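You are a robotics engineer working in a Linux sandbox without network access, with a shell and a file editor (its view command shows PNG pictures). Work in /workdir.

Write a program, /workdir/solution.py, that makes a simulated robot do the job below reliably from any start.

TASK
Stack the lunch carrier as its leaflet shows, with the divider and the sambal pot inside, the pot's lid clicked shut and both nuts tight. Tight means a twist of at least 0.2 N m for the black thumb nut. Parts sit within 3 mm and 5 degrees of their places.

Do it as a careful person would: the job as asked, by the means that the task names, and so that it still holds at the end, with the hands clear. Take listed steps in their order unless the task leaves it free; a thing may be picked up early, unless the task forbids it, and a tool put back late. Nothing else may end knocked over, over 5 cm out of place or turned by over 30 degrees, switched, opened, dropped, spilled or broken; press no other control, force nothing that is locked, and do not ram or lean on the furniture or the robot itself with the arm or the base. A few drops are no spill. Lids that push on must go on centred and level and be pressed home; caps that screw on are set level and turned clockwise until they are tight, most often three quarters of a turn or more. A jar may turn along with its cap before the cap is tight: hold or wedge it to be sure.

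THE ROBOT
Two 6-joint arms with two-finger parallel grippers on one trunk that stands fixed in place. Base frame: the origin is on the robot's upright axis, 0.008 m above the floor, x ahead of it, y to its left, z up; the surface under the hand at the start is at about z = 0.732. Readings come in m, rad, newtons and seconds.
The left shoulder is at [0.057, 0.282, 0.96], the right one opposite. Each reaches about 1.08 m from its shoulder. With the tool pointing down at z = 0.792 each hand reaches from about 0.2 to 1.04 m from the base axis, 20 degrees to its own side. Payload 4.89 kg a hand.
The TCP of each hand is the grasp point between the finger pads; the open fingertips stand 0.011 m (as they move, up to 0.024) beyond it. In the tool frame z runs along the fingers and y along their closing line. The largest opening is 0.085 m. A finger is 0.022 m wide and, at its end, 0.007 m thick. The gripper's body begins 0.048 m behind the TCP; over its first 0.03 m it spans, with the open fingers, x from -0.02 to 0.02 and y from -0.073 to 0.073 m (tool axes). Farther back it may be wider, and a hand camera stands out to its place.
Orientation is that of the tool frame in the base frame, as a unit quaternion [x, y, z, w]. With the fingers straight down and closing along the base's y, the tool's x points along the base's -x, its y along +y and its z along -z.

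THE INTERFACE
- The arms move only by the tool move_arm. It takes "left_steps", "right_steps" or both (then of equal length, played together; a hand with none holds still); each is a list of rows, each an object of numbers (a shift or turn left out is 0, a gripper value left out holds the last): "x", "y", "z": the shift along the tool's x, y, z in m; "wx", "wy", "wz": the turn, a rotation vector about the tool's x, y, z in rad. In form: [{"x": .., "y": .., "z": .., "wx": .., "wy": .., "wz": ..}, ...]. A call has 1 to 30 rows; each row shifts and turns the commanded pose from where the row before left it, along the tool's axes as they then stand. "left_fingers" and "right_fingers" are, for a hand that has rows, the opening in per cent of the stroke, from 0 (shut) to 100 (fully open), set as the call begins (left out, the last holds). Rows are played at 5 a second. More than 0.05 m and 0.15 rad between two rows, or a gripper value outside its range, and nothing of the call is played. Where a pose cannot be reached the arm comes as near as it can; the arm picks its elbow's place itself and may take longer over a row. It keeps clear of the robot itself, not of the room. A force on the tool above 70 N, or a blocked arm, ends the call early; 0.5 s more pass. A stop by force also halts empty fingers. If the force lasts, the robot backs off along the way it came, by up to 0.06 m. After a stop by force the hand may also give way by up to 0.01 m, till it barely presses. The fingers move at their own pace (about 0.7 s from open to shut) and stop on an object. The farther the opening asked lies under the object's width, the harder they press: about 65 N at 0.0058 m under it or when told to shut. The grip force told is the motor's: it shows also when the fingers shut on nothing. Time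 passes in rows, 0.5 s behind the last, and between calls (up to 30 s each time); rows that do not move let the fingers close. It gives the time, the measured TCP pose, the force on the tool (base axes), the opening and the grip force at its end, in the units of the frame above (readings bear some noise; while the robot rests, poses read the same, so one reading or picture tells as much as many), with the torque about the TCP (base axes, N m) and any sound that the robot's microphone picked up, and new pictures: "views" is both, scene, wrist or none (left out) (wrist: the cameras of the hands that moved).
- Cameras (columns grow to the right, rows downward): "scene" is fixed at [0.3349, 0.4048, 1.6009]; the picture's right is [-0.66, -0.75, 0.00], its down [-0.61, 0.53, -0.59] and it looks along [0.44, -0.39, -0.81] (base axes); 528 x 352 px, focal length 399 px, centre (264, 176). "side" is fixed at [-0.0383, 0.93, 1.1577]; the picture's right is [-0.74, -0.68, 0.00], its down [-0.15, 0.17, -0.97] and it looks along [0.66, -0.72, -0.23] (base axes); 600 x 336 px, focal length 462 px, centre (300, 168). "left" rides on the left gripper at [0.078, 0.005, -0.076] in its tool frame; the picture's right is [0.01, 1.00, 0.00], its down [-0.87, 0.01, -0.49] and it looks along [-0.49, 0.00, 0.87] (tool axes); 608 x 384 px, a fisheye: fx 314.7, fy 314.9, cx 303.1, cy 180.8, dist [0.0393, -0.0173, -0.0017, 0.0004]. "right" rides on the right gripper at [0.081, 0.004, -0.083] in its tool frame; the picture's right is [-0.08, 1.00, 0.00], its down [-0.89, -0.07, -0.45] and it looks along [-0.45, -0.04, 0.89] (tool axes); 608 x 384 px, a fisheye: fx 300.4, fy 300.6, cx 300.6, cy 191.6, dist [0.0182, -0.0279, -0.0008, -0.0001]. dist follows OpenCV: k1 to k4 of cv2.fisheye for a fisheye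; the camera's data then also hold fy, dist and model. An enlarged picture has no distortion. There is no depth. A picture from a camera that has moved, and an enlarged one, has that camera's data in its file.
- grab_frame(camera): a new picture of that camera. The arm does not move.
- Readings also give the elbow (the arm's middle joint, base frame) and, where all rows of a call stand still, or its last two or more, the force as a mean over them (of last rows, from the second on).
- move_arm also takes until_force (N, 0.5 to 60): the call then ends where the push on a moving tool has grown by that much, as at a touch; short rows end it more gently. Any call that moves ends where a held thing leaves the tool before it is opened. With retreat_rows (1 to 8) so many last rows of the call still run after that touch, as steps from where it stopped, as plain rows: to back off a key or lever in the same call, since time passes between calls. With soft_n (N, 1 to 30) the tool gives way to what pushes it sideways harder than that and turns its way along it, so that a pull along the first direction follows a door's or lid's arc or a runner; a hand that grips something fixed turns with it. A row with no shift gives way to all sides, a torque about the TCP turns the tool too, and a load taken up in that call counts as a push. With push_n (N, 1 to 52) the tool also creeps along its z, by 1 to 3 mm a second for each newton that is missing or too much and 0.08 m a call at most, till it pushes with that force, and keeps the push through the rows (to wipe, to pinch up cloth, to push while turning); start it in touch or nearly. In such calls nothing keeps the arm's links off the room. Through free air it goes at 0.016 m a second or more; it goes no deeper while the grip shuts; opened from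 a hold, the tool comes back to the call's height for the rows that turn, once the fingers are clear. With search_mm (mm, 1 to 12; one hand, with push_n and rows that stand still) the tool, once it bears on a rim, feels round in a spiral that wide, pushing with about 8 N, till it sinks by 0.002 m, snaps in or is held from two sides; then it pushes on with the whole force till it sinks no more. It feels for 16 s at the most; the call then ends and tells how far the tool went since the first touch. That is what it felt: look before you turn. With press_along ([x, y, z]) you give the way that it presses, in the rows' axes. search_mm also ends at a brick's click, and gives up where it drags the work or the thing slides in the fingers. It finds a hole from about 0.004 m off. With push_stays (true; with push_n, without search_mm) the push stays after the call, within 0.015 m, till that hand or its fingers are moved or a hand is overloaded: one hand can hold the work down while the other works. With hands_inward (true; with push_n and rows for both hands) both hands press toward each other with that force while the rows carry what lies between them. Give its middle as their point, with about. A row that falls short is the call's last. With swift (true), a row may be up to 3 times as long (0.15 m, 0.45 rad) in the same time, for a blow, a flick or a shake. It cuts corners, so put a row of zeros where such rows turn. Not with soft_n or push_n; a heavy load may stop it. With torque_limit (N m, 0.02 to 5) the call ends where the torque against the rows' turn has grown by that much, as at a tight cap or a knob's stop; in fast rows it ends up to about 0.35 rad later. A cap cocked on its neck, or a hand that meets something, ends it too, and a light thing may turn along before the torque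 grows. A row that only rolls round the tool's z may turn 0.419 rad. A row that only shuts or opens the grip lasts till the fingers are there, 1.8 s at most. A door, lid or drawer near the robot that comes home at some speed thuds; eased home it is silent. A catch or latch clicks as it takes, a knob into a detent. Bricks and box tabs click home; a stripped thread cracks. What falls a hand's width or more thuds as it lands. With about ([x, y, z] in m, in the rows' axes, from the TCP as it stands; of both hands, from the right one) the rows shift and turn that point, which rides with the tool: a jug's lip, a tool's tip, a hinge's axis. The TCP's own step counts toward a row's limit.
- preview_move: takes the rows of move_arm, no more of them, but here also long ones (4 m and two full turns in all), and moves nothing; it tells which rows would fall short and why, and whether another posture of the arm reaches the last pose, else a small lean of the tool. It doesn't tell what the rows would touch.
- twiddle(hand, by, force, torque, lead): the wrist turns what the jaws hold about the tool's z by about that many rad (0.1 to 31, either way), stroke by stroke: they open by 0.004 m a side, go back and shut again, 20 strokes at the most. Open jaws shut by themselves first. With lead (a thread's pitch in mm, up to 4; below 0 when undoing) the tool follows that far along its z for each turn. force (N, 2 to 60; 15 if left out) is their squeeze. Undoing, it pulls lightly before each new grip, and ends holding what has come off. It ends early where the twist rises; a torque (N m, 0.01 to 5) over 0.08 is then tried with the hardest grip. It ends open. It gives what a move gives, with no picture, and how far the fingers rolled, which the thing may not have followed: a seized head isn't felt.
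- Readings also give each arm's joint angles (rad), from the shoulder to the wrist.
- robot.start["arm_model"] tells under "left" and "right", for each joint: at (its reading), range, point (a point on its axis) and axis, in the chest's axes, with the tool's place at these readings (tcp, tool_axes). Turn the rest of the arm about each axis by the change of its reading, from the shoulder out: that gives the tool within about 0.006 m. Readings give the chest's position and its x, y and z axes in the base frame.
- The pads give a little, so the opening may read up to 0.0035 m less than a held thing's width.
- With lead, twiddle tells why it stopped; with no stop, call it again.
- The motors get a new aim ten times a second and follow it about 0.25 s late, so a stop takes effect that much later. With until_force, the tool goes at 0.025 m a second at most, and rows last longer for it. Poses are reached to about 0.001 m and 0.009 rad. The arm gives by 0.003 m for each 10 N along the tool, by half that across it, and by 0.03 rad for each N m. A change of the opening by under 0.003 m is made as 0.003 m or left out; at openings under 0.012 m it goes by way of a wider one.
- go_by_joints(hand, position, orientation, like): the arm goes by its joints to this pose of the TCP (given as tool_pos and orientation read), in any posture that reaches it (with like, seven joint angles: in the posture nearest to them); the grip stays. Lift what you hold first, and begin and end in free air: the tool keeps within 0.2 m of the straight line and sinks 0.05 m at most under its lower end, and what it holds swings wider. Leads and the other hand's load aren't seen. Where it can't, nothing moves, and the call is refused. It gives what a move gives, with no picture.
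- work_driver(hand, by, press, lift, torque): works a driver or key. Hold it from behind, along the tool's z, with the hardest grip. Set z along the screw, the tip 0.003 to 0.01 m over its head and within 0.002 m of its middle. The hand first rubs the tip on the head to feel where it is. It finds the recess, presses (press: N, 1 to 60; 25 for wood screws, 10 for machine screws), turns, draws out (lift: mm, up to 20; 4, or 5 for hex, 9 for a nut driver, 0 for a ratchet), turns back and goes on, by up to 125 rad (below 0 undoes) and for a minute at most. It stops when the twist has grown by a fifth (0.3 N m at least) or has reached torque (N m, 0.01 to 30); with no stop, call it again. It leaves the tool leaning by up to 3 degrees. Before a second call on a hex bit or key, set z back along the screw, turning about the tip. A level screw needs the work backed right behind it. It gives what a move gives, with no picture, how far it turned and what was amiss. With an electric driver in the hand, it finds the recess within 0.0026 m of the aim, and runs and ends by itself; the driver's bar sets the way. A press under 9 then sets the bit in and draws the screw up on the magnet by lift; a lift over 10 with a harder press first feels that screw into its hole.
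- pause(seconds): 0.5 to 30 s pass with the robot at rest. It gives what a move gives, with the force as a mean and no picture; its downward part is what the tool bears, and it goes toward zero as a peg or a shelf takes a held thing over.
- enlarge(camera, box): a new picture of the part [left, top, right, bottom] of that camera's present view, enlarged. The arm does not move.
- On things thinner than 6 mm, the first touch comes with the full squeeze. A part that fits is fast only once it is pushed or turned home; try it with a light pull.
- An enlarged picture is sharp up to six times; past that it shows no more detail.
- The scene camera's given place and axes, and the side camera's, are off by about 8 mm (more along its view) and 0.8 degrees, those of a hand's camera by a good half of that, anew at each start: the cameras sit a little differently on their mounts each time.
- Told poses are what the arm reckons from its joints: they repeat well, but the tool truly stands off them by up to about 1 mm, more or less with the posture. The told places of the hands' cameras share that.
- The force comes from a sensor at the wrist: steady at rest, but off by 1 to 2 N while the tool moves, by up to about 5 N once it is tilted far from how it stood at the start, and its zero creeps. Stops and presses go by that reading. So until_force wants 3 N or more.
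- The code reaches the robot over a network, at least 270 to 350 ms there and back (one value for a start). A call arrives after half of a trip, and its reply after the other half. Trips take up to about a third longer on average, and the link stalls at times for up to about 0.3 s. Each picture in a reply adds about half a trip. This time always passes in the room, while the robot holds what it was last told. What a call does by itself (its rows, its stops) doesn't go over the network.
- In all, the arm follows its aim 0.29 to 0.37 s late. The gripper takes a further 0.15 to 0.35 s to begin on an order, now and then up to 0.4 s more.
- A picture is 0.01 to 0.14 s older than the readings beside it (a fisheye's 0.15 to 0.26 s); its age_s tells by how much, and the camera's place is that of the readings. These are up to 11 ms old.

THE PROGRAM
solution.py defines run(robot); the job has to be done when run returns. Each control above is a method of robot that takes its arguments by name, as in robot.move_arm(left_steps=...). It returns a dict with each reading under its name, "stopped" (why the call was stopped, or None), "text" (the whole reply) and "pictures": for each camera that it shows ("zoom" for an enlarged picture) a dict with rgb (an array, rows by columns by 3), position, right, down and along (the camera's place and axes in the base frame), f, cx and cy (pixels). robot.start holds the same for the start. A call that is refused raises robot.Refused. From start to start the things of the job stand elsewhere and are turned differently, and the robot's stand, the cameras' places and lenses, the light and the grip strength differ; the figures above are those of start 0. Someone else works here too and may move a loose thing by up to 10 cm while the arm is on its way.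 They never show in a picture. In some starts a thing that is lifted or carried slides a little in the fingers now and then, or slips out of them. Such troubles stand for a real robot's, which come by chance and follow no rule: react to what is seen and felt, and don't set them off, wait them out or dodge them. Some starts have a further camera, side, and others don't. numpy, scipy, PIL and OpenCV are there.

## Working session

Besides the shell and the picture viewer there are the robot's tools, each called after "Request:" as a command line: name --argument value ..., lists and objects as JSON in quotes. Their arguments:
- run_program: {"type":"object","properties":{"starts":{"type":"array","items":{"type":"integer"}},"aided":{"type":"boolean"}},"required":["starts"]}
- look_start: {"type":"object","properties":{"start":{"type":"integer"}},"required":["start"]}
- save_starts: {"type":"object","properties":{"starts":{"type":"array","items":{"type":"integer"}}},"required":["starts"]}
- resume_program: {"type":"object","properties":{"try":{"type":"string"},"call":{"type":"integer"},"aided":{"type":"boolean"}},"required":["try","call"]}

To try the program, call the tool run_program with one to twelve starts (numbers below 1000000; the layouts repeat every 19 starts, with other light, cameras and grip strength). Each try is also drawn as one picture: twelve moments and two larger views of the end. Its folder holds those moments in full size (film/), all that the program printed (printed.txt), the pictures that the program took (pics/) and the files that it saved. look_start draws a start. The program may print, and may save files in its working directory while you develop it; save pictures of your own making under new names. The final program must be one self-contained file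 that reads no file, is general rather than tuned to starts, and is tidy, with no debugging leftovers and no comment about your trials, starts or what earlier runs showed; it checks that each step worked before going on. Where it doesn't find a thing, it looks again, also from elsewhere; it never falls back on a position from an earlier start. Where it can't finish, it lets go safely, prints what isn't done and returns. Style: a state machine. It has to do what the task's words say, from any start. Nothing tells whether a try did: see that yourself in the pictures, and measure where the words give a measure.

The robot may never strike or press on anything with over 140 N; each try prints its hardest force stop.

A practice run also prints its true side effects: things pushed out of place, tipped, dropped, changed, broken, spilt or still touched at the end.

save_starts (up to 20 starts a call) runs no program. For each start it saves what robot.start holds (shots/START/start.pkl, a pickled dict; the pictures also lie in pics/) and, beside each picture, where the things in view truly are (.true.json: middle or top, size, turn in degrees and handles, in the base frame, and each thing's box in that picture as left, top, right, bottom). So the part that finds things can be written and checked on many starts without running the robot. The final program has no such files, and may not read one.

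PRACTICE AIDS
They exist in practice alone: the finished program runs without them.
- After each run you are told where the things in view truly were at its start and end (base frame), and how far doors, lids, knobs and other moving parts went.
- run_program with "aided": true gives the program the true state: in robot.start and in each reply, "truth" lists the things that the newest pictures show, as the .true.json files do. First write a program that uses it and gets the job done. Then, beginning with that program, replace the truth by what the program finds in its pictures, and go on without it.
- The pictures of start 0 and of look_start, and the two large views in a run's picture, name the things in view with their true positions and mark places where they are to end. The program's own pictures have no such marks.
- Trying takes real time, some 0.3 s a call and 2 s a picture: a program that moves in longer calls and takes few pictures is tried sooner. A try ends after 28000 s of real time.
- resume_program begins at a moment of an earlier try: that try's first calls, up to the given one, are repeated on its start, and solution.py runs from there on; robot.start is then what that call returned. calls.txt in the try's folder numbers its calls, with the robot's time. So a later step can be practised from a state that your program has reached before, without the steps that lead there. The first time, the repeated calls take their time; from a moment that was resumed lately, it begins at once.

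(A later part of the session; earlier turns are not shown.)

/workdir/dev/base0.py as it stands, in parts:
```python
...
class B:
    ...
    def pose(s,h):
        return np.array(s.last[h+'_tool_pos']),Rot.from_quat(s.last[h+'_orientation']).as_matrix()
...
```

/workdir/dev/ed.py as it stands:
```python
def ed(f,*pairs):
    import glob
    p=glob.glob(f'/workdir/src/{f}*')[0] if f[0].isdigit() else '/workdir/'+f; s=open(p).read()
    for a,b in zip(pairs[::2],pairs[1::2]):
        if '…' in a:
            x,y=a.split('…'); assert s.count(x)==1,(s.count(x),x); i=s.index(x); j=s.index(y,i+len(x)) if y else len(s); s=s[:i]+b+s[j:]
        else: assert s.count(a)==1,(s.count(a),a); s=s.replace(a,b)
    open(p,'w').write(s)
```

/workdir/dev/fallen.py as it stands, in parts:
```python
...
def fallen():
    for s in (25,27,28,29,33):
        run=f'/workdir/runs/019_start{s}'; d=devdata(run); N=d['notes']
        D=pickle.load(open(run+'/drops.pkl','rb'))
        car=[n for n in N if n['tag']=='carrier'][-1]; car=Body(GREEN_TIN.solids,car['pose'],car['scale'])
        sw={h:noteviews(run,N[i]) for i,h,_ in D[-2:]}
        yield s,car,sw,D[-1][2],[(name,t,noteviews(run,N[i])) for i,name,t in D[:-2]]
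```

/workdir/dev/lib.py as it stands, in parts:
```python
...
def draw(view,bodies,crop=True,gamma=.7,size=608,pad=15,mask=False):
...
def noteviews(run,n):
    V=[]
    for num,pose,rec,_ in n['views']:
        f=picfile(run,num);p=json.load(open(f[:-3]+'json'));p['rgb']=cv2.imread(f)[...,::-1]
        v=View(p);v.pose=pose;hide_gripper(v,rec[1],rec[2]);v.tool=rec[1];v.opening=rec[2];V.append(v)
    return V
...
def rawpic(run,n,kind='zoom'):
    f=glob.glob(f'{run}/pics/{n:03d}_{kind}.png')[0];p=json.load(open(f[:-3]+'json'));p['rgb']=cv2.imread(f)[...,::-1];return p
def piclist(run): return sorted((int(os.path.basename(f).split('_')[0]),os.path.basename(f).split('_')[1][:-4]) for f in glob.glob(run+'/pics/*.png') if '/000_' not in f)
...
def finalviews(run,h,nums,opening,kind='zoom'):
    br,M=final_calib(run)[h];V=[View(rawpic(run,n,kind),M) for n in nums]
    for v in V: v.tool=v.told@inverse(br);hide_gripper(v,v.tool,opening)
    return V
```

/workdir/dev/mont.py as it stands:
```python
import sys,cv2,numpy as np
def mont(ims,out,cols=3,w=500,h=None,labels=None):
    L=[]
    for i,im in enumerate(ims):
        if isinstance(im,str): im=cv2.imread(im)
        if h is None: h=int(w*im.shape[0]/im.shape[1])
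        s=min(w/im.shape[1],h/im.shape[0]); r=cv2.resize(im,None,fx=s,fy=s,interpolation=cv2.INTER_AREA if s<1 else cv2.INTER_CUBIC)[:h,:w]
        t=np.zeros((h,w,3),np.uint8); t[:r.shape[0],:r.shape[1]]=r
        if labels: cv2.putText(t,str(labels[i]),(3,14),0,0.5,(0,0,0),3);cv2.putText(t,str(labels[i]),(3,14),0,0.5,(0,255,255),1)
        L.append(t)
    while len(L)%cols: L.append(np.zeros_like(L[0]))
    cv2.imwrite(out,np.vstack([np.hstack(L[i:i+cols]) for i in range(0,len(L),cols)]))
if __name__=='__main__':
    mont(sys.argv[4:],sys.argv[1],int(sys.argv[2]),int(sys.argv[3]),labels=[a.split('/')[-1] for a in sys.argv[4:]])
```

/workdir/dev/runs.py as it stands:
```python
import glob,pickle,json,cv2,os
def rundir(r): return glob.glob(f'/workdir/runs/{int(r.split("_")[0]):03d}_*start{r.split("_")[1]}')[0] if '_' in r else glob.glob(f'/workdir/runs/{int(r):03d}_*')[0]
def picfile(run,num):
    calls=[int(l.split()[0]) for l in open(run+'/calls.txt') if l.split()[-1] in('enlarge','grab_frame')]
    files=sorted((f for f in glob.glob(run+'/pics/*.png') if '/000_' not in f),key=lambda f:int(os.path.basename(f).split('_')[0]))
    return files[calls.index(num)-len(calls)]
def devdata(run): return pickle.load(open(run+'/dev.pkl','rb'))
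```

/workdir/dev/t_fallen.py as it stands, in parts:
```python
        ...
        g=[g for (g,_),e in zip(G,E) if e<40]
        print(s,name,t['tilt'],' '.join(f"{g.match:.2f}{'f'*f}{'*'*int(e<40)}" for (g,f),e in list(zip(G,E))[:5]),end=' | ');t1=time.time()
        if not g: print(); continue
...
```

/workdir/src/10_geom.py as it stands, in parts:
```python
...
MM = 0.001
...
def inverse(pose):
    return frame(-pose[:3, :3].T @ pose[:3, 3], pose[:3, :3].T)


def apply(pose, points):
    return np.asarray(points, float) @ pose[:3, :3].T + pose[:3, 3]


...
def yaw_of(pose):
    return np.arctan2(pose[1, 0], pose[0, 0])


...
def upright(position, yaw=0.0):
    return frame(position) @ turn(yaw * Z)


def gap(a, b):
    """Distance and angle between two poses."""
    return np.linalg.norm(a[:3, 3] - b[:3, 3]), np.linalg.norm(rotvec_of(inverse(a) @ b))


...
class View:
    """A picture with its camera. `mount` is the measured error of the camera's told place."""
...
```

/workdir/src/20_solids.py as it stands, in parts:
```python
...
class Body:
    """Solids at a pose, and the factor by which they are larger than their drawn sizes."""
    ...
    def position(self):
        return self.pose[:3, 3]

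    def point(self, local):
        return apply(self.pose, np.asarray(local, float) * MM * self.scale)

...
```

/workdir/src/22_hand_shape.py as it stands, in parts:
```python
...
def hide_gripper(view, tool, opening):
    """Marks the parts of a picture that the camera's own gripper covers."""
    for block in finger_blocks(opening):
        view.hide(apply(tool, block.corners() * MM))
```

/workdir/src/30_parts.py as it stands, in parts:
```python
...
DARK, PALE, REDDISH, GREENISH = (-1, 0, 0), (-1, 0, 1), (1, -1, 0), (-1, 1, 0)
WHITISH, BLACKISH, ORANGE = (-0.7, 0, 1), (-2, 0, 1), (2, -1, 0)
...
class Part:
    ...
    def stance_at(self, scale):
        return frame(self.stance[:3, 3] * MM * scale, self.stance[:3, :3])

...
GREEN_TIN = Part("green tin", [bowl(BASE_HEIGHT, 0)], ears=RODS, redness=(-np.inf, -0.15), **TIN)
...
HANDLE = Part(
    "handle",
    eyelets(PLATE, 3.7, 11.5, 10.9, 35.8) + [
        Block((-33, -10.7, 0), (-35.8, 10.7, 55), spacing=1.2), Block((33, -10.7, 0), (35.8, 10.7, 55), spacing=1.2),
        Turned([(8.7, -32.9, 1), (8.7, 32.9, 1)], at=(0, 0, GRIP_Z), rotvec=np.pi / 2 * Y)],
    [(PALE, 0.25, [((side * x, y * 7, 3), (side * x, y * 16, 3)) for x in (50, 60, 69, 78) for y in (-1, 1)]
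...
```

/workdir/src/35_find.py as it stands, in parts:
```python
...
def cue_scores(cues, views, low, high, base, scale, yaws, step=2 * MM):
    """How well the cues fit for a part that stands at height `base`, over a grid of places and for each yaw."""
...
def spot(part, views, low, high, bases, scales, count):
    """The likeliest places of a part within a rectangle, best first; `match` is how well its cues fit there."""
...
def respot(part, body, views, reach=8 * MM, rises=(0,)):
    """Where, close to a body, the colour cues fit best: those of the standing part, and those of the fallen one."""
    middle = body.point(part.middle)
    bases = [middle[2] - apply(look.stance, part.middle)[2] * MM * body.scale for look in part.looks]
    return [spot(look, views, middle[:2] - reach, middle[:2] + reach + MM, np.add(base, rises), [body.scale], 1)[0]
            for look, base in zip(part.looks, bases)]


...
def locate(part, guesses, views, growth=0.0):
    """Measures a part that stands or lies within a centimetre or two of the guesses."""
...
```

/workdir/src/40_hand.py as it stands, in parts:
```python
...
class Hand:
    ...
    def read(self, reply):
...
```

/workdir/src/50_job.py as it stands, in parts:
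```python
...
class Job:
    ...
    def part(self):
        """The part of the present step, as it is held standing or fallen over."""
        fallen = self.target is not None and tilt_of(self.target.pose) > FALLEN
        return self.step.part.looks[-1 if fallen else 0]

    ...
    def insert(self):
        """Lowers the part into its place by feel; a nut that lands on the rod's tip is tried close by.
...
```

View /tmp/v/a.png

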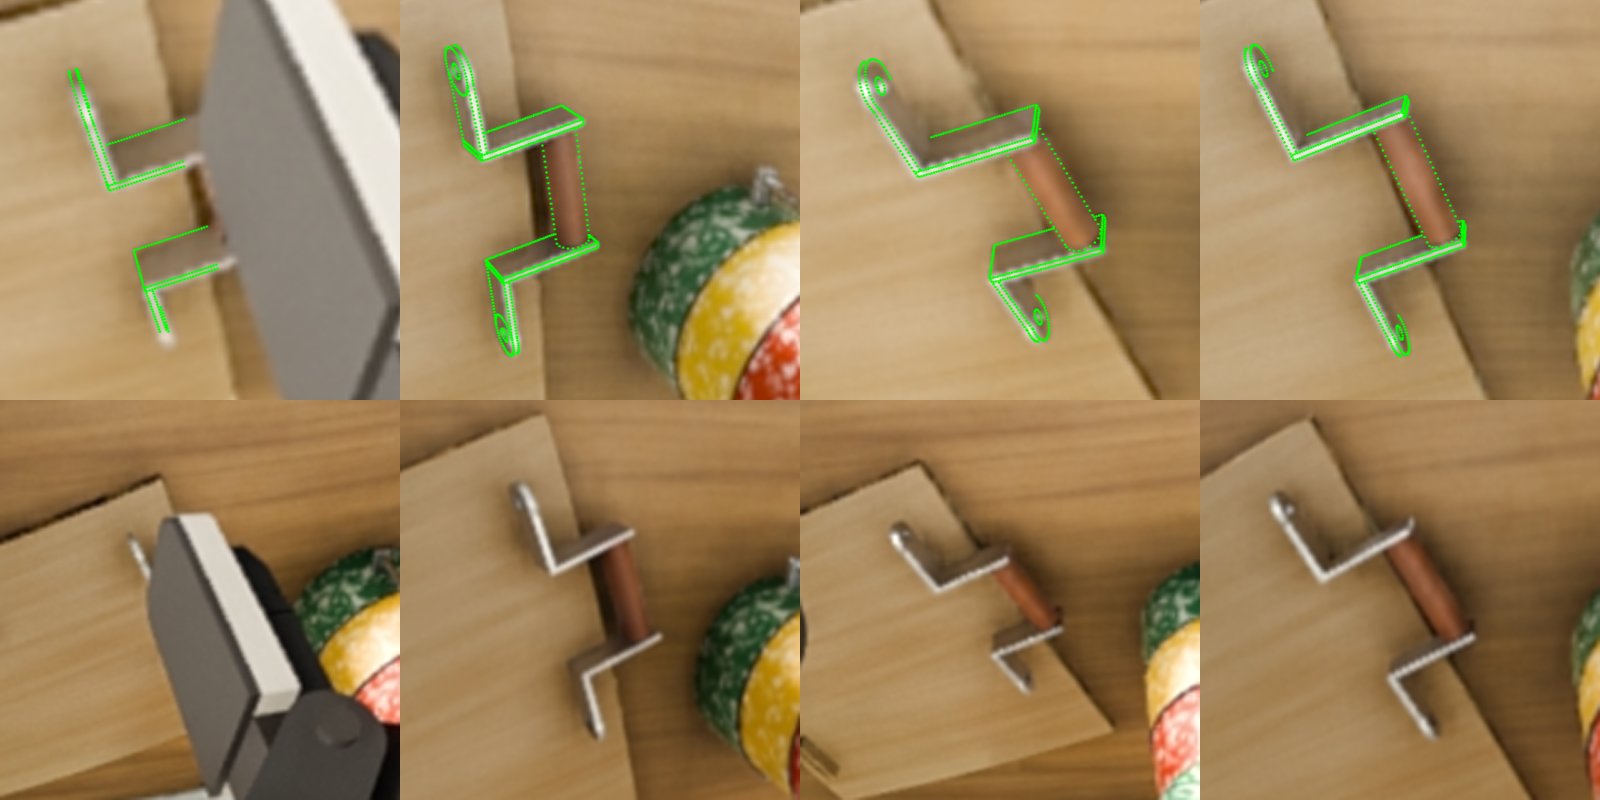

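```bash
cd /workdir; . dev/env; cat dev/fallen.py; sed -n 1,73p dev/lib.py; grep -l "handle has to be righted" runs/*/printed.txt; grep -c "" /dev/null; grep -h "no room to take\|can't get at" runs/02[0-7]*/printed.txt | sort | uniq -c; grep -l "no room to take" runs/02[0-7]*/printed.txt
```

```text
from lib import *
def fallen():
    for s in (25,27,28,29,33):
        run=f'/workdir/runs/019_start{s}'; d=devdata(run); N=d['notes']
        D=pickle.load(open(run+'/drops.pkl','rb'))
        car=[n for n in N if n['tag']=='carrier'][-1]; car=Body(GREEN_TIN.solids,car['pose'],car['scale'])
        sw={h:noteviews(run,N[i]) for i,h,_ in D[-2:]}
        yield s,car,sw,D[-1][2],[(name,t,noteviews(run,N[i])) for i,name,t in D[:-2]]
import sys,glob,pickle,json,time
sys.path.insert(0,'/workdir/dev')
from mont import mont
for _f in sorted(glob.glob('/workdir/src/*.py')): exec(compile(open(_f).read(),_f,'exec'))
np.set_printoptions(precision=2,suppress=True,linewidth=200)
def six(T): return np.r_[T[:3,3],rotvec_of(T)]*1e3
STARTS=[0]+list(range(20,38))
def data(s): return pickle.load(open(glob.glob(f'/workdir/runs/00[56]_start{s}/data.pkl')[0],'rb'))
def mkview(d,M=np.eye(4),hide=True):
    v=View(d['pic'],M)
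    if hide: hide_gripper(v,d['tool'],d['opening'])
    return v
def draw(view,bodies,crop=True,gamma=.7,size=608,pad=15,mask=False):
    im=(255*(view.rgb[...,::-1]/255)**gamma).astype(np.uint8)
    if mask: im[view.free==0,2]=160
    P=[b.outline(view)[1] for b in bodies]; lo=np.zeros(2);hi=view.size-1.
    if crop and sum(map(len,P)): A=np.vstack(P);lo=A.min(0)-pad;hi=A.max(0)+pad
    k=size/max(hi-lo)
    im=cv2.warpAffine(im,np.array([[k,0,-k*lo[0]],[0,k,-k*lo[1]]]),(size,size),flags=cv2.INTER_CUBIC)
    for px,c in zip(P,[(0,255,0),(255,0,255),(0,0,255),(255,255,0)]*5):
        for p in (px-lo)*k: cv2.circle(im,(int(p[0]*16),int(p[1]*16)),10,c,-1,cv2.LINE_AA,4)
    return im
def sharp(b,views,w=.2e-3):
    e=edge_equations(b,views,1e-3)
    if e is None: return 0
    return np.average(np.max(e[2]*np.exp(-.5*(e[1]/np.maximum(w,.5*e[4][:,None]))**2),1),weights=e[3])
def learn(dims,make,items,keys,steps=(.4,.25,.12),reach=1.2e-3,drift=.15e-3):
    """items: [body,views,spread,arg]; coordinate search of dims with refits"""
    def score(keep=False):
        t=0
        for it in items:
            b=fit(Body(make(*it[3:]),it[0].pose,it[0].scale),it[1],it[2],reach,drift); t+=b.match
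            if keep: it[0]=b
        return t/len(items)
    best=score(True)
    for st in steps:
        for k in keys:
            v=dims[k]; f={0:score()}
            for i in (-1,1): dims[k]=v+i*st; f[i]=score()
            while True:
                i=max(f,key=f.get)
                if (i-1 in f and i+1 in f) or abs(i)>5: break
                j=i+np.sign(i); dims[k]=v+j*st; f[j]=score()
            d=(f[i+1]-f[i-1])/(2*(2*f[i]-f[i-1]-f[i+1])+1e-9) if abs(i)<=5 else 0
            dims[k]=round(float(v+(i+d)*st),2); best=score(True)
        print(round(best,3),{k:dims[k] for k in keys},flush=True)
def true_scale(T): return (T['red tin']['size'][0]+T['carrying handle']['size'][0]+sum(T['lid board']['size'][:2])+T['green tin']['size'][0]+T['green tin']['size'][2])/1.258
def true_pose(T,n): return upright([*T[n]['centre'][:2],T[n]['foot_top_z'][0]+(.005 if T[n]['tilt'] else 0)],np.radians(T[n]['yaw']))
from runs import *
def log(*a,**k): pass
note=log
def noteviews(run,n):
    V=[]
    for num,pose,rec,_ in n['views']:
        f=picfile(run,num);p=json.load(open(f[:-3]+'json'));p['rgb']=cv2.imread(f)[...,::-1]
        v=View(p);v.pose=pose;hide_gripper(v,rec[1],rec[2]);v.tool=rec[1];v.opening=rec[2];V.append(v)
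    return V
def sweeps_of(run):
    """first sweep views of both hands with mounts, and the carrier"""
    D=devdata(run);S=[s for k,s in sorted(D['states'].items()) if s['carrier'] is not None and s['state']!='FIND_CARRIER'][0];out={}
    for h in ('left','right'):
        fs=sorted((f for f in glob.glob(f'{run}/pics/*_{h}.png') if '/000_' not in f),key=lambda f:int(os.path.basename(f).split('_')[0]))[:4];out[h]=[]
        for f in fs:
            p=json.load(open(f[:-3]+'json'));p['rgb']=cv2.imread(f)[...,::-1]
            v=View(p,S['hands'][h]['mount']);hide_gripper(v,v.told@inverse(S['hands'][h]['bracket']),.0855);out[h].append(v)
    return out,Body(GREEN_TIN.solids,*S['carrier'][:2])
def fresh_runs():
    d={}
    for r in sorted(glob.glob('/workdir/runs/0*_start*')):
        if int(os.path.basename(r)[:3])>=14 and os.path.exists(r+'/dev.pkl') and 'CALIBRATE' in open(r+'/log.txt').read(200): d[int(r.split('start')[-1])]=r
    return dict(sorted(d.items()))
def rawpic(run,n,kind='zoom'):
    f=glob.glob(f'{run}/pics/{n:03d}_{kind}.png')[0];p=json.load(open(f[:-3]+'json'));p['rgb']=cv2.imread(f)[...,::-1];return p
runs/020_start25/printed.txt
0
      2 pick: there is no room to take the divider
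      3 pick: there is no room to take the handle
     13 pick: there is no room to take the thumb nut
runs/021_start28/printed.txt
runs/022_start48/printed.txt
runs/023_start75/printed.txt
runs/026_start147/printed.txt
runs/027_start152/printed.txt
```

```bash
cd /workdir; . dev/env; cat dev/x_fall.py; cat dev/harness.py; cat src/40_hand.py | sed -n 1,200p
```

```text
FELL = set(); _pick = Job.pick; _grips = grips; RNG = None
def forced_pick(job):
    global grips, RNG
    RNG = RNG or np.random.default_rng(int(SPY.start['left_tool_pos'][0] * 1e5) + SEED)
    k, part, sc, h = len(job.scene.done), job.step.part, job.scene, job.hand
    if k in FELL or k not in WHICH: return _pick(job)
    if part.is_round: grips = lambda p, b: ((c + 3 * (l[1] != 0.45), t, l) for c, t, l in _grips(p, b))
    try: _pick(job)
    finally: grips = _grips
    FELL.add(k); cloud = sc.cloud()
    if part.is_round:
        flip = part is not POT and (k == 8 or part is ORANGE_LID)
        lean = np.arctan2(-h.load.pose[0, 2], -h.load.pose[2, 2]) - (1.88 if flip else 1.57)
        opts = [hand_pose((x, sc.carrier.position[1] + y, sc.table + (0.062 if flip else 0.04)), yaw, lean) for x in (0.46, 0.52) for y in (0.1, 0, -0.1, -0.2) for yaw in (-0.7, -0.35, 0, 0.35, 0.7)]
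        c, P = min(((access_cost(h, h.blocks(0.08), P, sc.table, cloud) + RNG.uniform(0, .3), P) for P in opts), key=lambda o: o[0])
        if c == np.inf: log('NOFALL'); return State.INSPECT
    else:
        for _ in range(300):
            at = sc.carrier.position + (RNG.uniform(-.22, .1), RNG.uniform(-.25, .1), 0)
            if at[0] > 0.47 and np.linalg.norm(cloud[:, :2] - at[:2], axis=1).min() > (0.05 if part is DIVIDER else 0.09):
                P = h.drawn_in(hand_pose(at + 0.11 * Z, RNG.uniform(-1.5, 1.5)) @ turn(RNG.choice([-1, 1]) * 0.5 * X))
                if clearance(h.blocks(), [P], cloud) > 15: break
    job.travel(h, h.drawn_in(shifted(P, 0.05 * Z)), rest=0); h.move(P)
    h.play([{}] * 6, h.opening + 0.014); h.load = None
    h.move(h.drawn_in(shifted(P, 0.06 * Z)), rest=0)
    log('FELL', part.name, [(t['centre'], t['tilt']) for t in SPY.grab_frame(camera='scene').get('truth', []) if part.name.split()[-1] in t['name']])
    job.setbacks[k] += 1
    return State.SEARCH
Job.pick = forced_pick


# ================= dev harness
import pickle, base64, time, traceback
np.set_printoptions(precision=2, suppress=True, linewidth=220)
LOG = open('log.txt', 'w'); NOTES = []; STATES = {}
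def six(T): return np.r_[T[:3, 3], rotvec_of(T)] * 1e3
def fmt(a): return f'{a:.2f}' if isinstance(a, (float, np.floating)) else str(a)
def log(*a): LOG.write(f'[{SPY.n} {SPY.t:.0f}s] ' + ' '.join(map(fmt, a)) + '\n'); LOG.flush()
def note(tag, body, views, twist_of=None, **kw):
    if twist_of is not None: kw['d'] = six(twist_of)
    NOTES.append(dict(tag=tag, call=SPY.n, pose=body.pose, scale=body.scale, match=body.match, step=len(JOB.scene.done),
                      views=[(v.number, v.pose, getattr(v, 'record', None), body.outline(v)[1].astype(np.float32)) for v in views]))
    log(f'N{len(NOTES) - 1}', tag, 'm', float(body.match), body.position * 1e3, 'yaw', np.degrees(yaw_of(body.pose)), 'tilt', np.degrees(tilt_of(body.pose)), f'sc {body.scale:.4f}' if tag == 'carrier' else '', *[f'{k}={fmt(v)}' for k, v in kw.items()])
class Spy:
    def __init__(s, robot): s.r = robot; s.start = dict(robot.start); s.Refused = robot.Refused; s.n = 0; s.t = 0; s.pics = {}
    def __getattr__(s, name):
        def call(**kw):
            s.n += 1
            try: o = getattr(s.r, name)(**kw)
            except s.Refused as e: log('REFUSED', name, e); raise
            s.t = o.get('time', s.t)
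            for p in (o.get('pictures') or {}).values(): p['number'] = s.n
            if name not in ('enlarge', 'grab_frame'):
                hs = [h for h in ('left', 'right') if h + '_steps' in kw or kw.get('hand') == h]
                extra = {k: v for k, v in o.items() if not k.startswith(('left', 'right', 'chest')) and k not in ('text', 'time', 'pictures', 'truth') and v}
                log('   .', name, {k: (len(v) if k.endswith('steps') else round(v, 2) if isinstance(v, float) else v) for k, v in kw.items()},
                    *[f"{np.array(o[h + '_tool_pos']) * 1e3} F{o[h + '_force']} T{o[h + '_wrist_torque']} o{o[h + '_opening'] * 1e3:.1f} g{o[h + '_grasp_force']}" for h in hs if h + '_force' in o], str(extra or '')[:260])
                TEXT.write(f"--- {s.n}\n{o['text']}\n"); TEXT.flush()
            if o.get('truth'): TRUTH[s.n] = o['truth']
            if HOOK: HOOK(name, kw, o)
            return o
        return call
TEXT = open('text.txt', 'w'); TRUTH = {}
def snapshot(job, state):
    sc = job.scene; B = lambda b: None if b is None else (b.pose, b.scale, b.match)
    return dict(state=state.name, done=len(sc.done), carrier=B(sc.carrier), leaflet=B(sc.leaflet), seat=job.seat, raised=[s.raised for s in sc.done], who=[s.hand for s in sc.done + sc.to_do], target=B(job.target), stroke=None if job.stroke is None else (job.stroke.start, job.stroke.axis, job.stroke.angle, job.stroke.lean), hold=job.hold,
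                guesses={p.name: [B(b) for b in bs] for p, bs in sc.guesses.items()},
                hands={n: dict(mount=h.mount, bracket=h.bracket, load=B(h.load), lens={k: v for k, v in h.lens.items() if k != 'rgb'}) for n, h in job.hands.items()},
                arm_model=SPY.start['arm_model'])
def enter(job, state):
    log('=====', state.name, job.scene.to_do[0].part.name if job.scene.to_do else '', f'cpu {time.process_time():.0f}')
    STATES.setdefault(SPY.n, snapshot(job, state))
    if STOP and STOP(job, state): raise StopIteration
def restore(S):
    SPY.start['arm_model'] = S['arm_model']
    SPY.start.update({k: v for k, v in SPY.pause(seconds=0.5).items() if k != 'pictures'})
    SPY.start['pictures'] = {n: dict(h['lens'], rgb=np.zeros((384, 608, 3), np.uint8)) for n, h in S['hands'].items()}
    job = Job(SPY); sc = job.scene; steps = sc.to_do
    for s, r in zip(steps, S.get('raised', [])): s.raised = r
    for s, r in zip(steps, S.get('who', [])): s.hand = r
    job.stroke, job.hold = (Stroke(*S['stroke']) if S.get('stroke') else None), S.get('hold')
    sc.done, sc.to_do = steps[:S['done']], steps[S['done']:]
    def B(solids, b):
        if b is None: return None
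        r = Body(solids, b[0], b[1]); r.match = b[2]; return r
    sc.carrier = B(GREEN_TIN.solids, S['carrier']); job.seat = S["seat"]; sc.leaflet = B(LEAFLET.solids, S.get("leaflet"))
    sc.guesses = {p: [B(p.solids, b) for b in S['guesses'].get(p.name, [])] for p in LARGE_FIRST}
    for n, h in S['hands'].items():
        H = job.hands[n]; H.mount, H.bracket = h['mount'], h['bracket']; H.load = B(job.step.part.solids, h['load']) if h['load'] else None
    if sc.to_do:
        job.target = B(job.step.part.solids, S.get('target'))
        if S['state'] == 'PICK': job.target = sc.guesses[job.step.part][0]
    return job, State[S['state']]
HOOK = None; RESUME = None; STOP = None; EXPERIMENT = None
def run(robot):
    global SPY, JOB
    SPY = Spy(robot)
    try:
        if RESUME:
            SPY.n = RESUME[0]; JOB, state = restore(pickle.loads(base64.b64decode(RESUME[1])))
        else: JOB, state = Job(SPY), State.CALIBRATE
        EXPERIMENT(JOB, state) if EXPERIMENT else JOB.run(state)
    except StopIteration: pass
    except Exception: log(traceback.format_exc()); print(traceback.format_exc()[-500:])
    finally: pickle.dump(dict(notes=NOTES, states=STATES, truth=TRUTH), open('dev.pkl', 'wb'))


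# ---------------------------------------------------------------- an arm with its gripper and camera

class Setback(Exception):
    """Something didn't go as planned; `state` is where the job takes it up again."""

    def __init__(self, reason, state=None):
        super().__init__(reason)
        self.state = state


def row_between(a, b):
    step = inverse(a) @ b
    return dict(zip(("x", "y", "z", "wx", "wy", "wz"), np.r_[step[:3, 3], rotvec_of(step)].round(8).tolist()))


SIDE_ROOM = {"left": 0.46, "right": 0.34}    # how far out a wrist goes without need; the right one is near a wall


class Hand:
    def __init__(self, robot, name):
        self.robot, self.name = robot, name
        self.side = 1 if name == "left" else -1
        self.read(robot.start)
        self.lens = robot.start["pictures"][name]
        self.bracket = inverse(self.pose) @ View(self.lens).told
        self.shoulder = np.add(robot.start["chest position"], robot.start["arm_model"][name]["point"][0])
        self.mount = np.eye(4)
        self.load = None    # what it holds, as a body in the tool's axes
        self.heard = ""
        self.unloaded, self.untwisted = self.force, self.torque

    def read(self, reply):
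        def reading(key):
            return reply[f"{self.name}_{key}"]

        self.reply = reply
        self.pose = frame(reading("tool_pos"), Rotation.from_quat(reading("orientation")).as_matrix())
        self.opening, self.grasp = max(reading("opening"), 0.0), reading("grasp_force")
        self.force, self.torque = np.array(reading("force")), np.array(reading("wrist_torque"))

    @property
    def held(self):
        return self.load.at(self.pose @ self.load.pose)

    @property
    def grips_something(self):
        return self.opening > 1.2 * MM and self.grasp > 0.8

    @property
    def borne(self):
        """The force that has come on the tool since it last set out to feel for something."""
        return self.force - self.unloaded

    def touch_points(self):
        """Points on the tip of the open finger that has just met something."""
        y = -np.sign((self.torque - self.untwisted) @ self.pose[:3, 0]) * (self.opening / 2 + 5 * MM)
        return apply(self.pose, [(x, y, fingertip(self.opening)) for x in (-0.01, 0.01)])

    def blocks(self, opening=None):
        """Boxes round the hand as it is, with its load, or round the bare hand at another opening."""
        blocks = hand_blocks(opening or self.opening, self.bracket)
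        if self.load and not opening:
            corners = self.load.corners() / MM
            blocks.append(Block(corners.min(axis=0), corners.max(axis=0), lines=[]))
        return blocks

    def field(self, carrier):
        """The corners of the rectangle in which this hand looks for things."""
        near, far = carrier.position[1] + np.sort([0.54 * self.side, -0.28 * self.side])
        return np.array([0.34, near]), np.array([1.12, far])

    def overhang(self, pose, needed=(0, 0, 0)):
        """How far the wrist stands farther out than both its side room and the point where it is needed."""
        return max(self.side * wrist_of(pose)[1] - max(SIDE_ROOM[self.name], self.side * needed[1]), 0)

    def kept_in(self, pose, needed=(0, 0, 0)):
        return self.drawn_in(shifted(pose, -self.side * self.overhang(pose, needed) * Y))

    def wrist_joints(self, pose):
        """The places of the wrist's two bends with the tool at this pose, and the axis of the elbow."""
        way = wrist_of(pose) - self.shoulder
        bearing = np.arctan2(way[1], way[0]) + self.side * np.arcsin(min(0.135 / np.hypot(*way[:2]), 1))
        across = np.array([-np.sin(bearing), np.cos(bearing), 0])
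        return wrist_of(pose), wrist_of(pose) - 0.1 * unit(np.cross(pose[:3, 2], across)), across

    def spine(self, pose):
        """Points along the middle of the gripper's body and of the wrist."""
        outer, inner, _ = self.wrist_joints(pose)
        return np.vstack([np.linspace(apply(pose, -0.12 * Z), outer, 4), np.linspace(outer, inner, 3)])

    def reaches(self, pose):
        """Whether the upper arm and the forearm span the way to this pose, with the wrist's roll in its range."""
        _, inner, across = self.wrist_joints(pose)
        span = inner - self.shoulder
        return np.linalg.norm(span - across * (span @ across)) < 0.805 and abs(hand_yaw(pose)) < 2.3

    def drawn_in(self, pose):
        """The pose, moved toward the shoulder as far as is needed to reach it."""
        inward = 5 * MM * unit((self.shoulder - pose[:3, 3]) * [1, 1, 0])
        for _ in range(80):
            if self.reaches(pose):
                break
            pose = shifted(pose, inward)
        return pose

    def play(self, rows, width=None, **options):
        """Plays rows of move_arm; tells why they were cut short, if they were."""
        if width is not None:
            options[f"{self.name}_fingers"] = float(np.clip(100 * width / 0.085, 0, 100))
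        for first in range(0, len(rows), 30):
            self.read(self.robot.move_arm(**{f"{self.name}_steps": rows[first:first + 30]}, **options))
            self.heard += self.reply.get("heard") or ""
            if self.reply["stopped"]:
                break
        return self.reply["stopped"]

    def rows(self, legs):
        """The rows that lead through the legs, each a goal and the longest stride toward it."""
        rows, start = [], self.pose
        for goal, stride in legs:
            poses = between(start, goal, stride)
            rows += map(row_between, poses, poses[1:])
            start = goal
        return rows

    def move(self, *goals, stride=None, width=None, rest=2):
        """Goes through free air; the rows of rest at the end let the arm settle."""
        stride = stride or (0.048 if self.load is None else 0.032)
        rows = [{}] * (width is not None) + self.rows([(goal, stride) for goal in goals]) + [{}] * rest
        stopped = self.play(rows, width)
        if stopped:
            raise Setback(f"the {self.name} arm was {stopped}")

    def feel(self, *legs, force=4.0):
        """Goes slowly until the tool meets something; tells whether it did."""
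        self.unloaded, self.untwisted = self.force, self.torque
        return bool(self.play(self.rows(legs), until_force=force))

    def bear_down(self, push):
        """Bears with about this push on what the tool has felt; tells whether it got the push."""
        for attempt in range(6):
            if self.borne[2] > 0.8 * push or attempt and self.borne[2] < 0.2 * push:
                break
            self.move(shifted(self.pose, (self.borne - push * Z) * [0.15, 0.15, 0.4] * MM))
        return self.borne[2] > 0.6 * push

    def swing(self, stroke, angle, width=None, pace=0.41, **options):
        """Sets the fingers, then turns so far clockwise round the stroke's axis; tells whether it was stopped."""
        count = int(abs(angle) / (min(pace, 0.14) if stroke.lean else pace)) + 1
        rows = [{}] * (width is not None) + [row_between(stroke.start, stroke.at(angle / count))] * count
        return bool(self.play(rows, width, **options))

    def twist_about(self, point):
        """The torque that the tool feels about the upright through this point."""
        return self.torque[2] + np.cross(self.pose[:3, 3] - point, self.force)[2]

    def set_fingers(self, width):
        self.play([{}], width)

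    def grip(self, width, squeezes, firm=2.2):
        """Closes on a thing in steps until the grip's force passes `firm`; tells whether the thing is held."""
        for squeeze in squeezes:
            if squeeze < np.inf:
                self.set_fingers(width + 2.5 * MM)
            self.set_fingers(max(width - squeeze * MM, 0))
            if self.grasp > firm:
                break
        return self.grips_something

    def view_from(self, pose, picture=None):
        """The camera's view with the tool at this pose; without a picture, only to tell what it would show."""
        view = View(picture or self.lens, self.mount)
        if picture is None:
            view.pose = pose @ self.bracket @ self.mount
        hide_gripper(view, pose, self.opening)
        view.record = (self.name, pose, self.opening)  #DEV
        return view

    def look(self):
        view = self.view_from(self.pose, self.robot.grab_frame(camera=self.name)["pictures"][self.name])
        if self.load is not None:
            view.hide(self.held.corners())
        return view

    def enlarged(self, points):
        """An enlarged picture of as many of these points as the camera sees."""
        view = self.view_from(self.pose)
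        pixels = view.project(points)
        low = np.clip(pixels.min(axis=0), 0, view.size - 60)
        high = np.clip(pixels.max(axis=0), low + 60, view.size)
        return self.robot.enlarge(camera=self.name, box=[int(edge) for edge in (*low, *high)])["pictures"]["zoom"]

    def zoom(self, points):
        return self.view_from(self.pose, self.enlarged(points))
```

```bash
cd /workdir; . dev/env; cat > dev/handles.py <<'E'
from lib import *
def handles():
    """(label, scale, table, carrier y, true body, sweep views or None, [close view sets])"""
    from fallen import fallen
    for s,car,sw,T,F in fallen():
        for name,t,V in F:
            if name=='handle':
                end=[x for x in T if 'handle' in x['name']]
                yield f'19_{s}',car,t,sw['right'],[V],end
E
cat > /tmp/h1.py <<'E'
from handles import *
ims=[]
for lab,car,t,sw,Vs,end in handles():
    print(lab,t['centre'],t['tilt'],t['yaw'],[(e['centre'],e['tilt']) for e in end],len(Vs[0]))
    ims.append(cv2.resize(Vs[0][0].rgb[...,::-1],(300,300)))
cv2.imwrite('/tmp/v/a.png',np.hstack(ims))
E
python /tmp/h1.py; grep -h "FELL" runs/020*/log.txt | grep handle; grep -n "part m\|=====\|FELL" runs/020_start25/log.txt | grep -A14 "FELL handle" | cut -c1-200
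```

```text
19_25 [0.48, 0.075, 0.795] 13 47.0 [([0.48, 0.075, 0.795], 13)] 2
19_27 [0.477, 0.101, 0.755] 91 123.0 [] 2
19_28 [0.509, 0.14, 0.749] 91 -2.0 [([0.509, 0.14, 0.749], 91)] 2
19_33 [0.491, 0.139, 0.746] 91 -177.0 [([0.491, 0.139, 0.746], 91)] 2
[428 1033s] FELL handle [([0.575, -0.133, 0.761], 91)]
556:[428 1033s] FELL handle [([0.575, -0.133, 0.761], 91)]
557:[428 1033s] ===== SEARCH handle cpu 288
569:[441 1059s] ===== FIND_PART handle cpu 301
574:[446 1076s] N109 part m 0.63 [ 587.03 -157.01  761.76] yaw -152.75 tilt 90.00  likeness=0.36 alike=True
578:[450 1087s] N110 part m 0.62 [ 587.12 -156.32  761.4 ] yaw -152.84 tilt 90.00  likeness=0.33 alike=False
584:[454 1103s] N111 part m 0.33 [784.74 -56.17 888.03] yaw 20.17 tilt 34.88  likeness=0.46 alike=True
590:[458 1119s] N112 part m 0.23 [761.55 -22.76 918.08] yaw 13.52 tilt 90.00  likeness=0.49 alike=True
596:[462 1146s] N113 part m 0.32 [735.91 -62.12 751.55] yaw -58.23 tilt 20.40  likeness=0.34 alike=False
602:[466 1162s] N114 part m 0.17 [ 855.38 -266.86  738.08] yaw 96.25 tilt 34.89  likeness=0.47 alike=True
608:[470 1179s] N115 part m 0.15 [ 856.34 -262.4   737.93] yaw 98.59 tilt 38.21  likeness=0.47 alike=True
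610:[470 1179s] ===== SEARCH handle cpu 390
622:[483 1228s] ===== FIND_PART handle cpu 402
627:[488 1243s] N118 part m 0.63 [ 587.11 -156.86  761.86] yaw -152.79 tilt 90.00  likeness=0.35 alike=True
631:[492 1255s] N119 part m 0.64 [ 587.1  -156.35  761.6 ] yaw -152.82 tilt 90.00  likeness=0.35 alike=False
637:[496 1272s] N120 part m 0.22 [755.75 -21.77 767.96] yaw -169.36 tilt 24.45  likeness=0.34 alike=False
```

View /tmp/v/a.png

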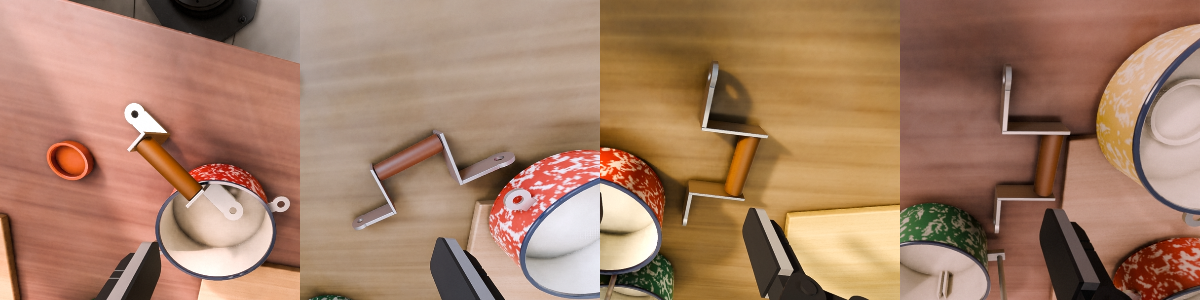

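```bash
cd /workdir; . dev/env; sed -n 1,59p src/30_parts.py; python - <<'E'
import sys; sys.path.insert(0,'dev')
from ed import ed
ed('35','def cue_scores(cues, views, low, high, base, scale, yaws, step=2 * MM):','def cue_scores(part, views, low, high, base, scale, yaws, step=2 * MM):',
'''    """How well the cues fit for a part that stands at height `base`, over a grid of places and for each yaw."""
''','''    """How well the cues fit for a part that stands at height `base`, over a grid of places and for each yaw."""
    cues, brush = part.cues, np.ones((part.brush, part.brush))
''',
'''        layers = {z: np.array([np.where(valid, logs @ np.float32(colour) / clear, np.nan) for logs, valid in levels[z]])
''','''        layers = {z: np.array([np.where(valid, cv2.dilate(logs @ np.float32(colour) / clear, brush), np.nan)
                               for logs, valid in levels[z]])
''','cue_scores(part.cues, views','cue_scores(part, views')
E
grep -n "cue_scores" src/*.py dev/*.py | head
```

```text
# ---------------------------------------------------------------- the parts (mm, origin under the middle)

ROD_X, ROD_TOP, BASE_HEIGHT, TIN_HEIGHT, FOOT, FLOOR, PLATE = 75.05, 184.0, 55.0, 58.0, 5.0, 8.0, 3.0
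SLOT_FLOOR, EARS_Z = 4.2, 41.0
STOREY = TIN_HEIGHT - FOOT
LID_TOP = BASE_HEIGHT + 2 * STOREY + PLATE
PITCH = 1.0
SNUG = 0.13                             # N m: the twist of a nut that has come down on the handle
TIGHT = {0.6: 1, 0.42: 6, 0.25: 50}     # twists (N m), and after how many nudges that bear them a nut is tight
POT_HEIGHT, POT_SHOULDER, CAP_HEIGHT, NUT_HEIGHT, DIVIDER_HEIGHT, GRIP_Z = 31.0, 24.0, 12.0, 15.0, 42.8, 45.8

# Colour measures as weights of log red, green and blue; their differences ignore exposure and colour cast.
DARK, PALE, REDDISH, GREENISH = (-1, 0, 0), (-1, 0, 1), (1, -1, 0), (-1, 1, 0)
WHITISH, BLACKISH, ORANGE = (-0.7, 0, 1), (-2, 0, 1), (2, -1, 0)


@dataclass(eq=False)
class Part:
    """What a part looks like and how it can be held."""
    name: str
    core: list                                  # its solids, but for the ears
    cues: list                                  # colour measure, a clear difference, pairs of points (more, less)
    ears: list = field(default_factory=list)    # the solids that show how a round core is turned
    oblong: bool = False
    redness: tuple = None                       # the range of a tin's enamel in the measure REDDISH
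    faintest: float = 0.4                       # the least fit of its cues that is worth a closer look
    doubt: float = 2.5                          # by how much its height may be misjudged when it is in its place
    holds: list = field(default_factory=list)   # middle of the grip, the hand's yaw, and a cost
    width: float = 0.0                          # between the pads
    squeezes: tuple = (np.inf,)                 # by how much the opening asked may lie under that, gentlest first
    depth: float = 0.0                          # how far the fingertips go past the middle of the grip
    gape: float = 15.0                          # by how much the fingers open wider than that width
    stance: np.ndarray = field(default_factory=frame)   # how it lies on the table
    fallen: "Part" = None                       # how it looks and is held when it has fallen over

    @property
    def solids(self):
        return self.core + self.ears

    @property
    def height(self):
        return max(solid.corners()[:, 2].max() for solid in self.core)

    @property
    def middle(self):
        return self.height / 2 * Z

    @property
    def is_round(self):
        return not (self.oblong or self.ears)

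    @property
    def looks(self):
        return [self, self.fallen] if self.fallen else [self]

    def stance_at(self, scale):
        return frame(self.stance[:3, 3] * MM * scale, self.stance[:3, :3])

src/35_find.py:7:def cue_scores(part, views, low, high, base, scale, yaws, step=2 * MM):
src/35_find.py:42:        scores = cue_scores(part, views, low, high, base, scale, yaws)
dev/t_cue2.py:8:            M=np.array([cue_scores([q],V,c[:2]-.004,c[:2]+.005,z,sc,[np.radians(t['yaw'])*p.oblong]).ravel() for q in p.cues]);tot=(M.mean(0)+M.min(0))/2;i=tot.argmax()
```

```bash
cd /workdir; . dev/env; python - <<'E'
import sys; sys.path.insert(0,'dev')
from ed import ed
ed('30','''    doubt: float = 2.5 ''','''    brush: int = 1                              # to how many cells of the search grid its thin lines are thickened
    doubt: float = 2.5 ''')
E
cat > dev/handles.py <<'E'
from lib import *
def rawsweep(run,lo,hi,S):
    V=[]
    for n,k in piclist(run):
        if k=='right' and lo<=n<=hi:
            v=View(rawpic(run,n,k),S['mount']);hide_gripper(v,v.told@inverse(S['bracket']),.0855);V.append(v)
    return V
def handles():
    """(label, carrier, true body, [sweeps], [close view sets])"""
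    from fallen import fallen
    for s,car,sw,T,F in fallen():
        for name,t,V in F:
            if name=='handle' and t['tilt']>60:
                f=f'/tmp/hd{s}.pkl'
                if not os.path.exists(f):
                    gs=[Body(HANDLE.solids,upright(np.array(t['centre'])-.011*Z,np.radians(t['yaw'])+a)@HANDLE.fallen.stance_at(car.scale),car.scale) for a in (0,np.pi)]
                    b=locate(HANDLE,gs,V);print(s,b.match);pickle.dump(b.pose,open(f,'wb'))
                yield f'19_{s}',car,Body(HANDLE.solids,pickle.load(open(f,'rb')),car.scale),[sw['right']],[V]
    run='runs/020_start25';d=devdata(run);N=d['notes'];S=d['states'][428]
    car=Body(GREEN_TIN.solids,*S['carrier'][:2]);L=[n for n,k in piclist(run) if k=='right'];first=int(os.path.basename(picfile(run,N[109]['views'][0][0])).split('_')[0])
    L=[n for n in L if n<first][-4:]
    yield '20_25',car,Body(HANDLE.solids,N[109]['pose'],car.scale),[rawsweep(run,L[0],L[-1],S['hands']['right'])],[noteviews(run,N[109]),noteviews(run,N[110])]
    run='runs/027_start152';s=.962
    yield '152',Body(GREEN_TIN.solids,upright((.782,.053,.7315)),s),Body(HANDLE.solids,pickle.load(open('/tmp/h152b.pkl','rb')),s),[finalviews(run,'right',n,.085,'right') for n in ([379,381,383,385],[420,422,424,426])],[finalviews(run,'right',[352,354],.035)]
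E
cat > /tmp/h2.py <<'E'
from handles import *
D=list(handles())
F=HANDLE.fallen
print(apply(F.stance,[(0,0,0),(0,0,55),(0,10.7,1.5),(0,0,45.8)]))
GRIP=((0.5, -1, -0.5), 0.4, [((x, -18, 11), (x, y, 11)) for x in (-24, -8, 8, 24) for y in (-36, 0)])
def edges(col,clear,split):
    feet=lambda side:[((side * x, 26, 22), (side * x, y, 22)) for x in (42, 54, 66) for y in (14, 38)]
    up=lambda side:[((side * 34.4, y, 22), (side * x, y, 22)) for x in (22, 47) for y in (-16,0, 14)]
    return [(col,clear,p) for side in (-1,1) for p in ([feet(side),up(side)] if split else [feet(side)+up(side)])]+[GRIP]
VAR={'old':(F.cues,1),'P.3':(edges(PALE,.3,0),3),'P.3s':(edges(PALE,.3,1),3),'W.4s':(edges(WHITISH,.4,1),3),'B.5s':(edges((0,0,1),.5,1),3),'B.5s5':(edges((0,0,1),.5,1),5)}
for k,(cues,br) in VAR.items():
    F.cues,F.brush=cues,br;print(k)
    for lab,car,b,SW,CL in D:
        def err(g): return np.linalg.norm(g.point(HANDLE.middle)-b.point(HANDLE.middle))/MM,np.degrees(gap(g.pose,b.pose)[1])
        o=f'  {lab:6}'
        for V in SW:
            G=spot(F,V,np.array([.34,car.position[1]-.54]),np.array([1.12,car.position[1]+.28]),car.position[2]+np.array([0,.012,.03,.05]),[car.scale],3)
            o+=' sweep '+' '.join(f'{g.match:.2f}'+('*(%.0f,%.0f)'%err(g) if err(g)[0]<30 else '') for g in G)
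        for V in CL:
            g=respot(HANDLE,b,V,.02,np.arange(-3,4)*8*MM)[1];o+=' | close %.2f (%.0f,%.0f)'%(g.match,*err(g))
        print(o,flush=True)
E
time python /tmp/h2.py
```

```text
27 0.726668906762303
28 0.6626909026597909
33 0.6361316048756476
[[  0.   27.5  11.5]
 [  0.  -27.5  11.5]
 [  0.   26.   22.2]
 [  0.  -18.3  11.5]]
old
  19_27  sweep 0.58*(4,3) 0.43 0.43 | close 0.53 (4,3)
  19_28  sweep 0.48*(14,168) 0.42 0.41 | close 0.67 (8,2)
  19_33  sweep 0.53*(12,3) 0.43 0.43 | close 0.49 (16,3)
  20_25  sweep 0.67*(12,3) 0.41 0.40 | close 0.50 (16,3) | close 0.54 (16,3)
  152    sweep 0.50*(14,14) 0.49 0.46 sweep 0.52*(14,14) 0.46 0.41 | close 0.49 (13,14)
P.3
  19_27  sweep 0.53*(0,3) 0.32 0.31 | close 0.57 (9,3)
  19_28  sweep 0.57*(11,8) 0.38*(29,178) 0.32 | close 0.78 (2,2)
  19_33  sweep 0.50 0.42*(21,177) 0.31 | close 0.59 (9,3)
  20_25  sweep 0.85*(1,3) 0.32 0.27 | close 0.84 (0,3) | close 0.84 (0,3)
  152    sweep 0.50*(12,4) 0.40 0.37 sweep 0.58*(12,4) 0.38 0.34 | close 0.47 (13,14)
P.3s
  19_27  sweep 0.51*(0,3) 0.28 0.27 | close 0.56 (0,3)
  19_28  sweep 0.44*(11,8) 0.31 0.28 | close 0.73 (2,2)
  19_33  sweep 0.49 0.32*(18,177) 0.28 | close 0.52 (10,3)
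  20_25  sweep 0.83*(3,3) 0.26 0.24 | close 0.82 (0,3) | close 0.82 (0,3)
  152    sweep 0.50*(13,4) 0.34 0.28 sweep 0.55*(12,4) 0.31 0.27 | close 0.44 (8,4)
W.4s
  19_27  sweep 0.52*(0,3) 0.29 0.21 | close 0.57 (0,3)
  19_28  sweep 0.42 0.34*(5,2) 0.27 | close 0.73 (2,2)
  19_33  sweep 0.47 0.33*(19,177) 0.23 | close 0.52 (10,3)
  20_25  sweep 0.83*(3,3) 0.24 0.23 | close 0.82 (0,3) | close 0.83 (0,3)
  152    sweep 0.48*(13,4) 0.31 0.26 sweep 0.52*(12,4) 0.25 0.24 | close 0.42 (8,4)
B.5s
  19_27  sweep 0.55*(0,3) 0.28 0.28 | close 0.57 (0,3)
  19_28  sweep 0.42*(24,8) 0.28 0.25 | close 0.73 (2,2)
  19_33  sweep 0.46 0.37*(19,177) 0.27 | close 0.51 (10,3)
  20_25  sweep 0.83*(1,3) 0.25 0.24 | close 0.82 (0,3) | close 0.82 (0,3)
  152    sweep 0.46*(13,4) 0.31 0.28 sweep 0.50*(12,4) 0.28 0.26 | close 0.44 (16,14)
B.5s5
  19_27  sweep 0.58*(0,3) 0.24 0.22 | close 0.67 (0,3)
  19_28  sweep 0.43*(4,2) 0.31 0.26 | close 0.84 (0,2)
  19_33  sweep 0.48 0.32*(19,177) 0.24 | close 0.60 (10,3)
  20_25  sweep 0.84*(1,3) 0.21 0.21 | close 0.80 (0,3) | close 0.82 (0,3)
  152    sweep 0.42*(3,4) 0.27 0.25 sweep 0.49*(12,4) 0.27 0.26 | close 0.44 (17,4)
real	4m8.051s
user	4m1.830s
sys	0m7.637s
```

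```bash
cd /workdir; . dev/env; cat > /tmp/h3.py <<'E'
exec(open('/tmp/h2.py').read().split("VAR=")[0])
GP=GRIP[2]
F.cues=edges((0,0,1),.5,1)+edges(PALE,.3,1)[:4]+[((0,-1,0),.3,GP),((1,-1,0),.2,GP),((1,-2,0),.3,GP)];F.brush=3
ims=[]
for lab,car,b,SW,CL in D:
    P=b.pose@inverse(F.stance_at(b.scale))
    for V in SW+CL:
        M=cue_scores(F,V,P[:2,3],P[:2,3]+.001,P[2,3],b.scale,[yaw_of(P)]).ravel();print(lab,round((P[2,3]-car.position[2])*1e3),M)
    ims.append(np.hstack([draw(v,[b],size=250) for v in SW[0]]))
cv2.imwrite('/tmp/v/a.png',np.vstack(ims))
E
time python /tmp/h3.py
```

```text
[[  0.   27.5  11.5]
 [  0.  -27.5  11.5]
 [  0.   26.   22.2]
 [  0.  -18.3  11.5]]
19_27 0 [0.48]
19_27 0 [0.51]
19_28 0 [0.11]
19_28 0 [0.48]
19_33 0 [0.04]
19_33 0 [0.27]
20_25 1 [0.63]
20_25 1 [0.65]
20_25 1 [0.7]
152 10 [0.4]
152 10 [0.45]
152 10 [0.27]
real	0m2.319s
user	0m2.219s
sys	0m0.092s
```

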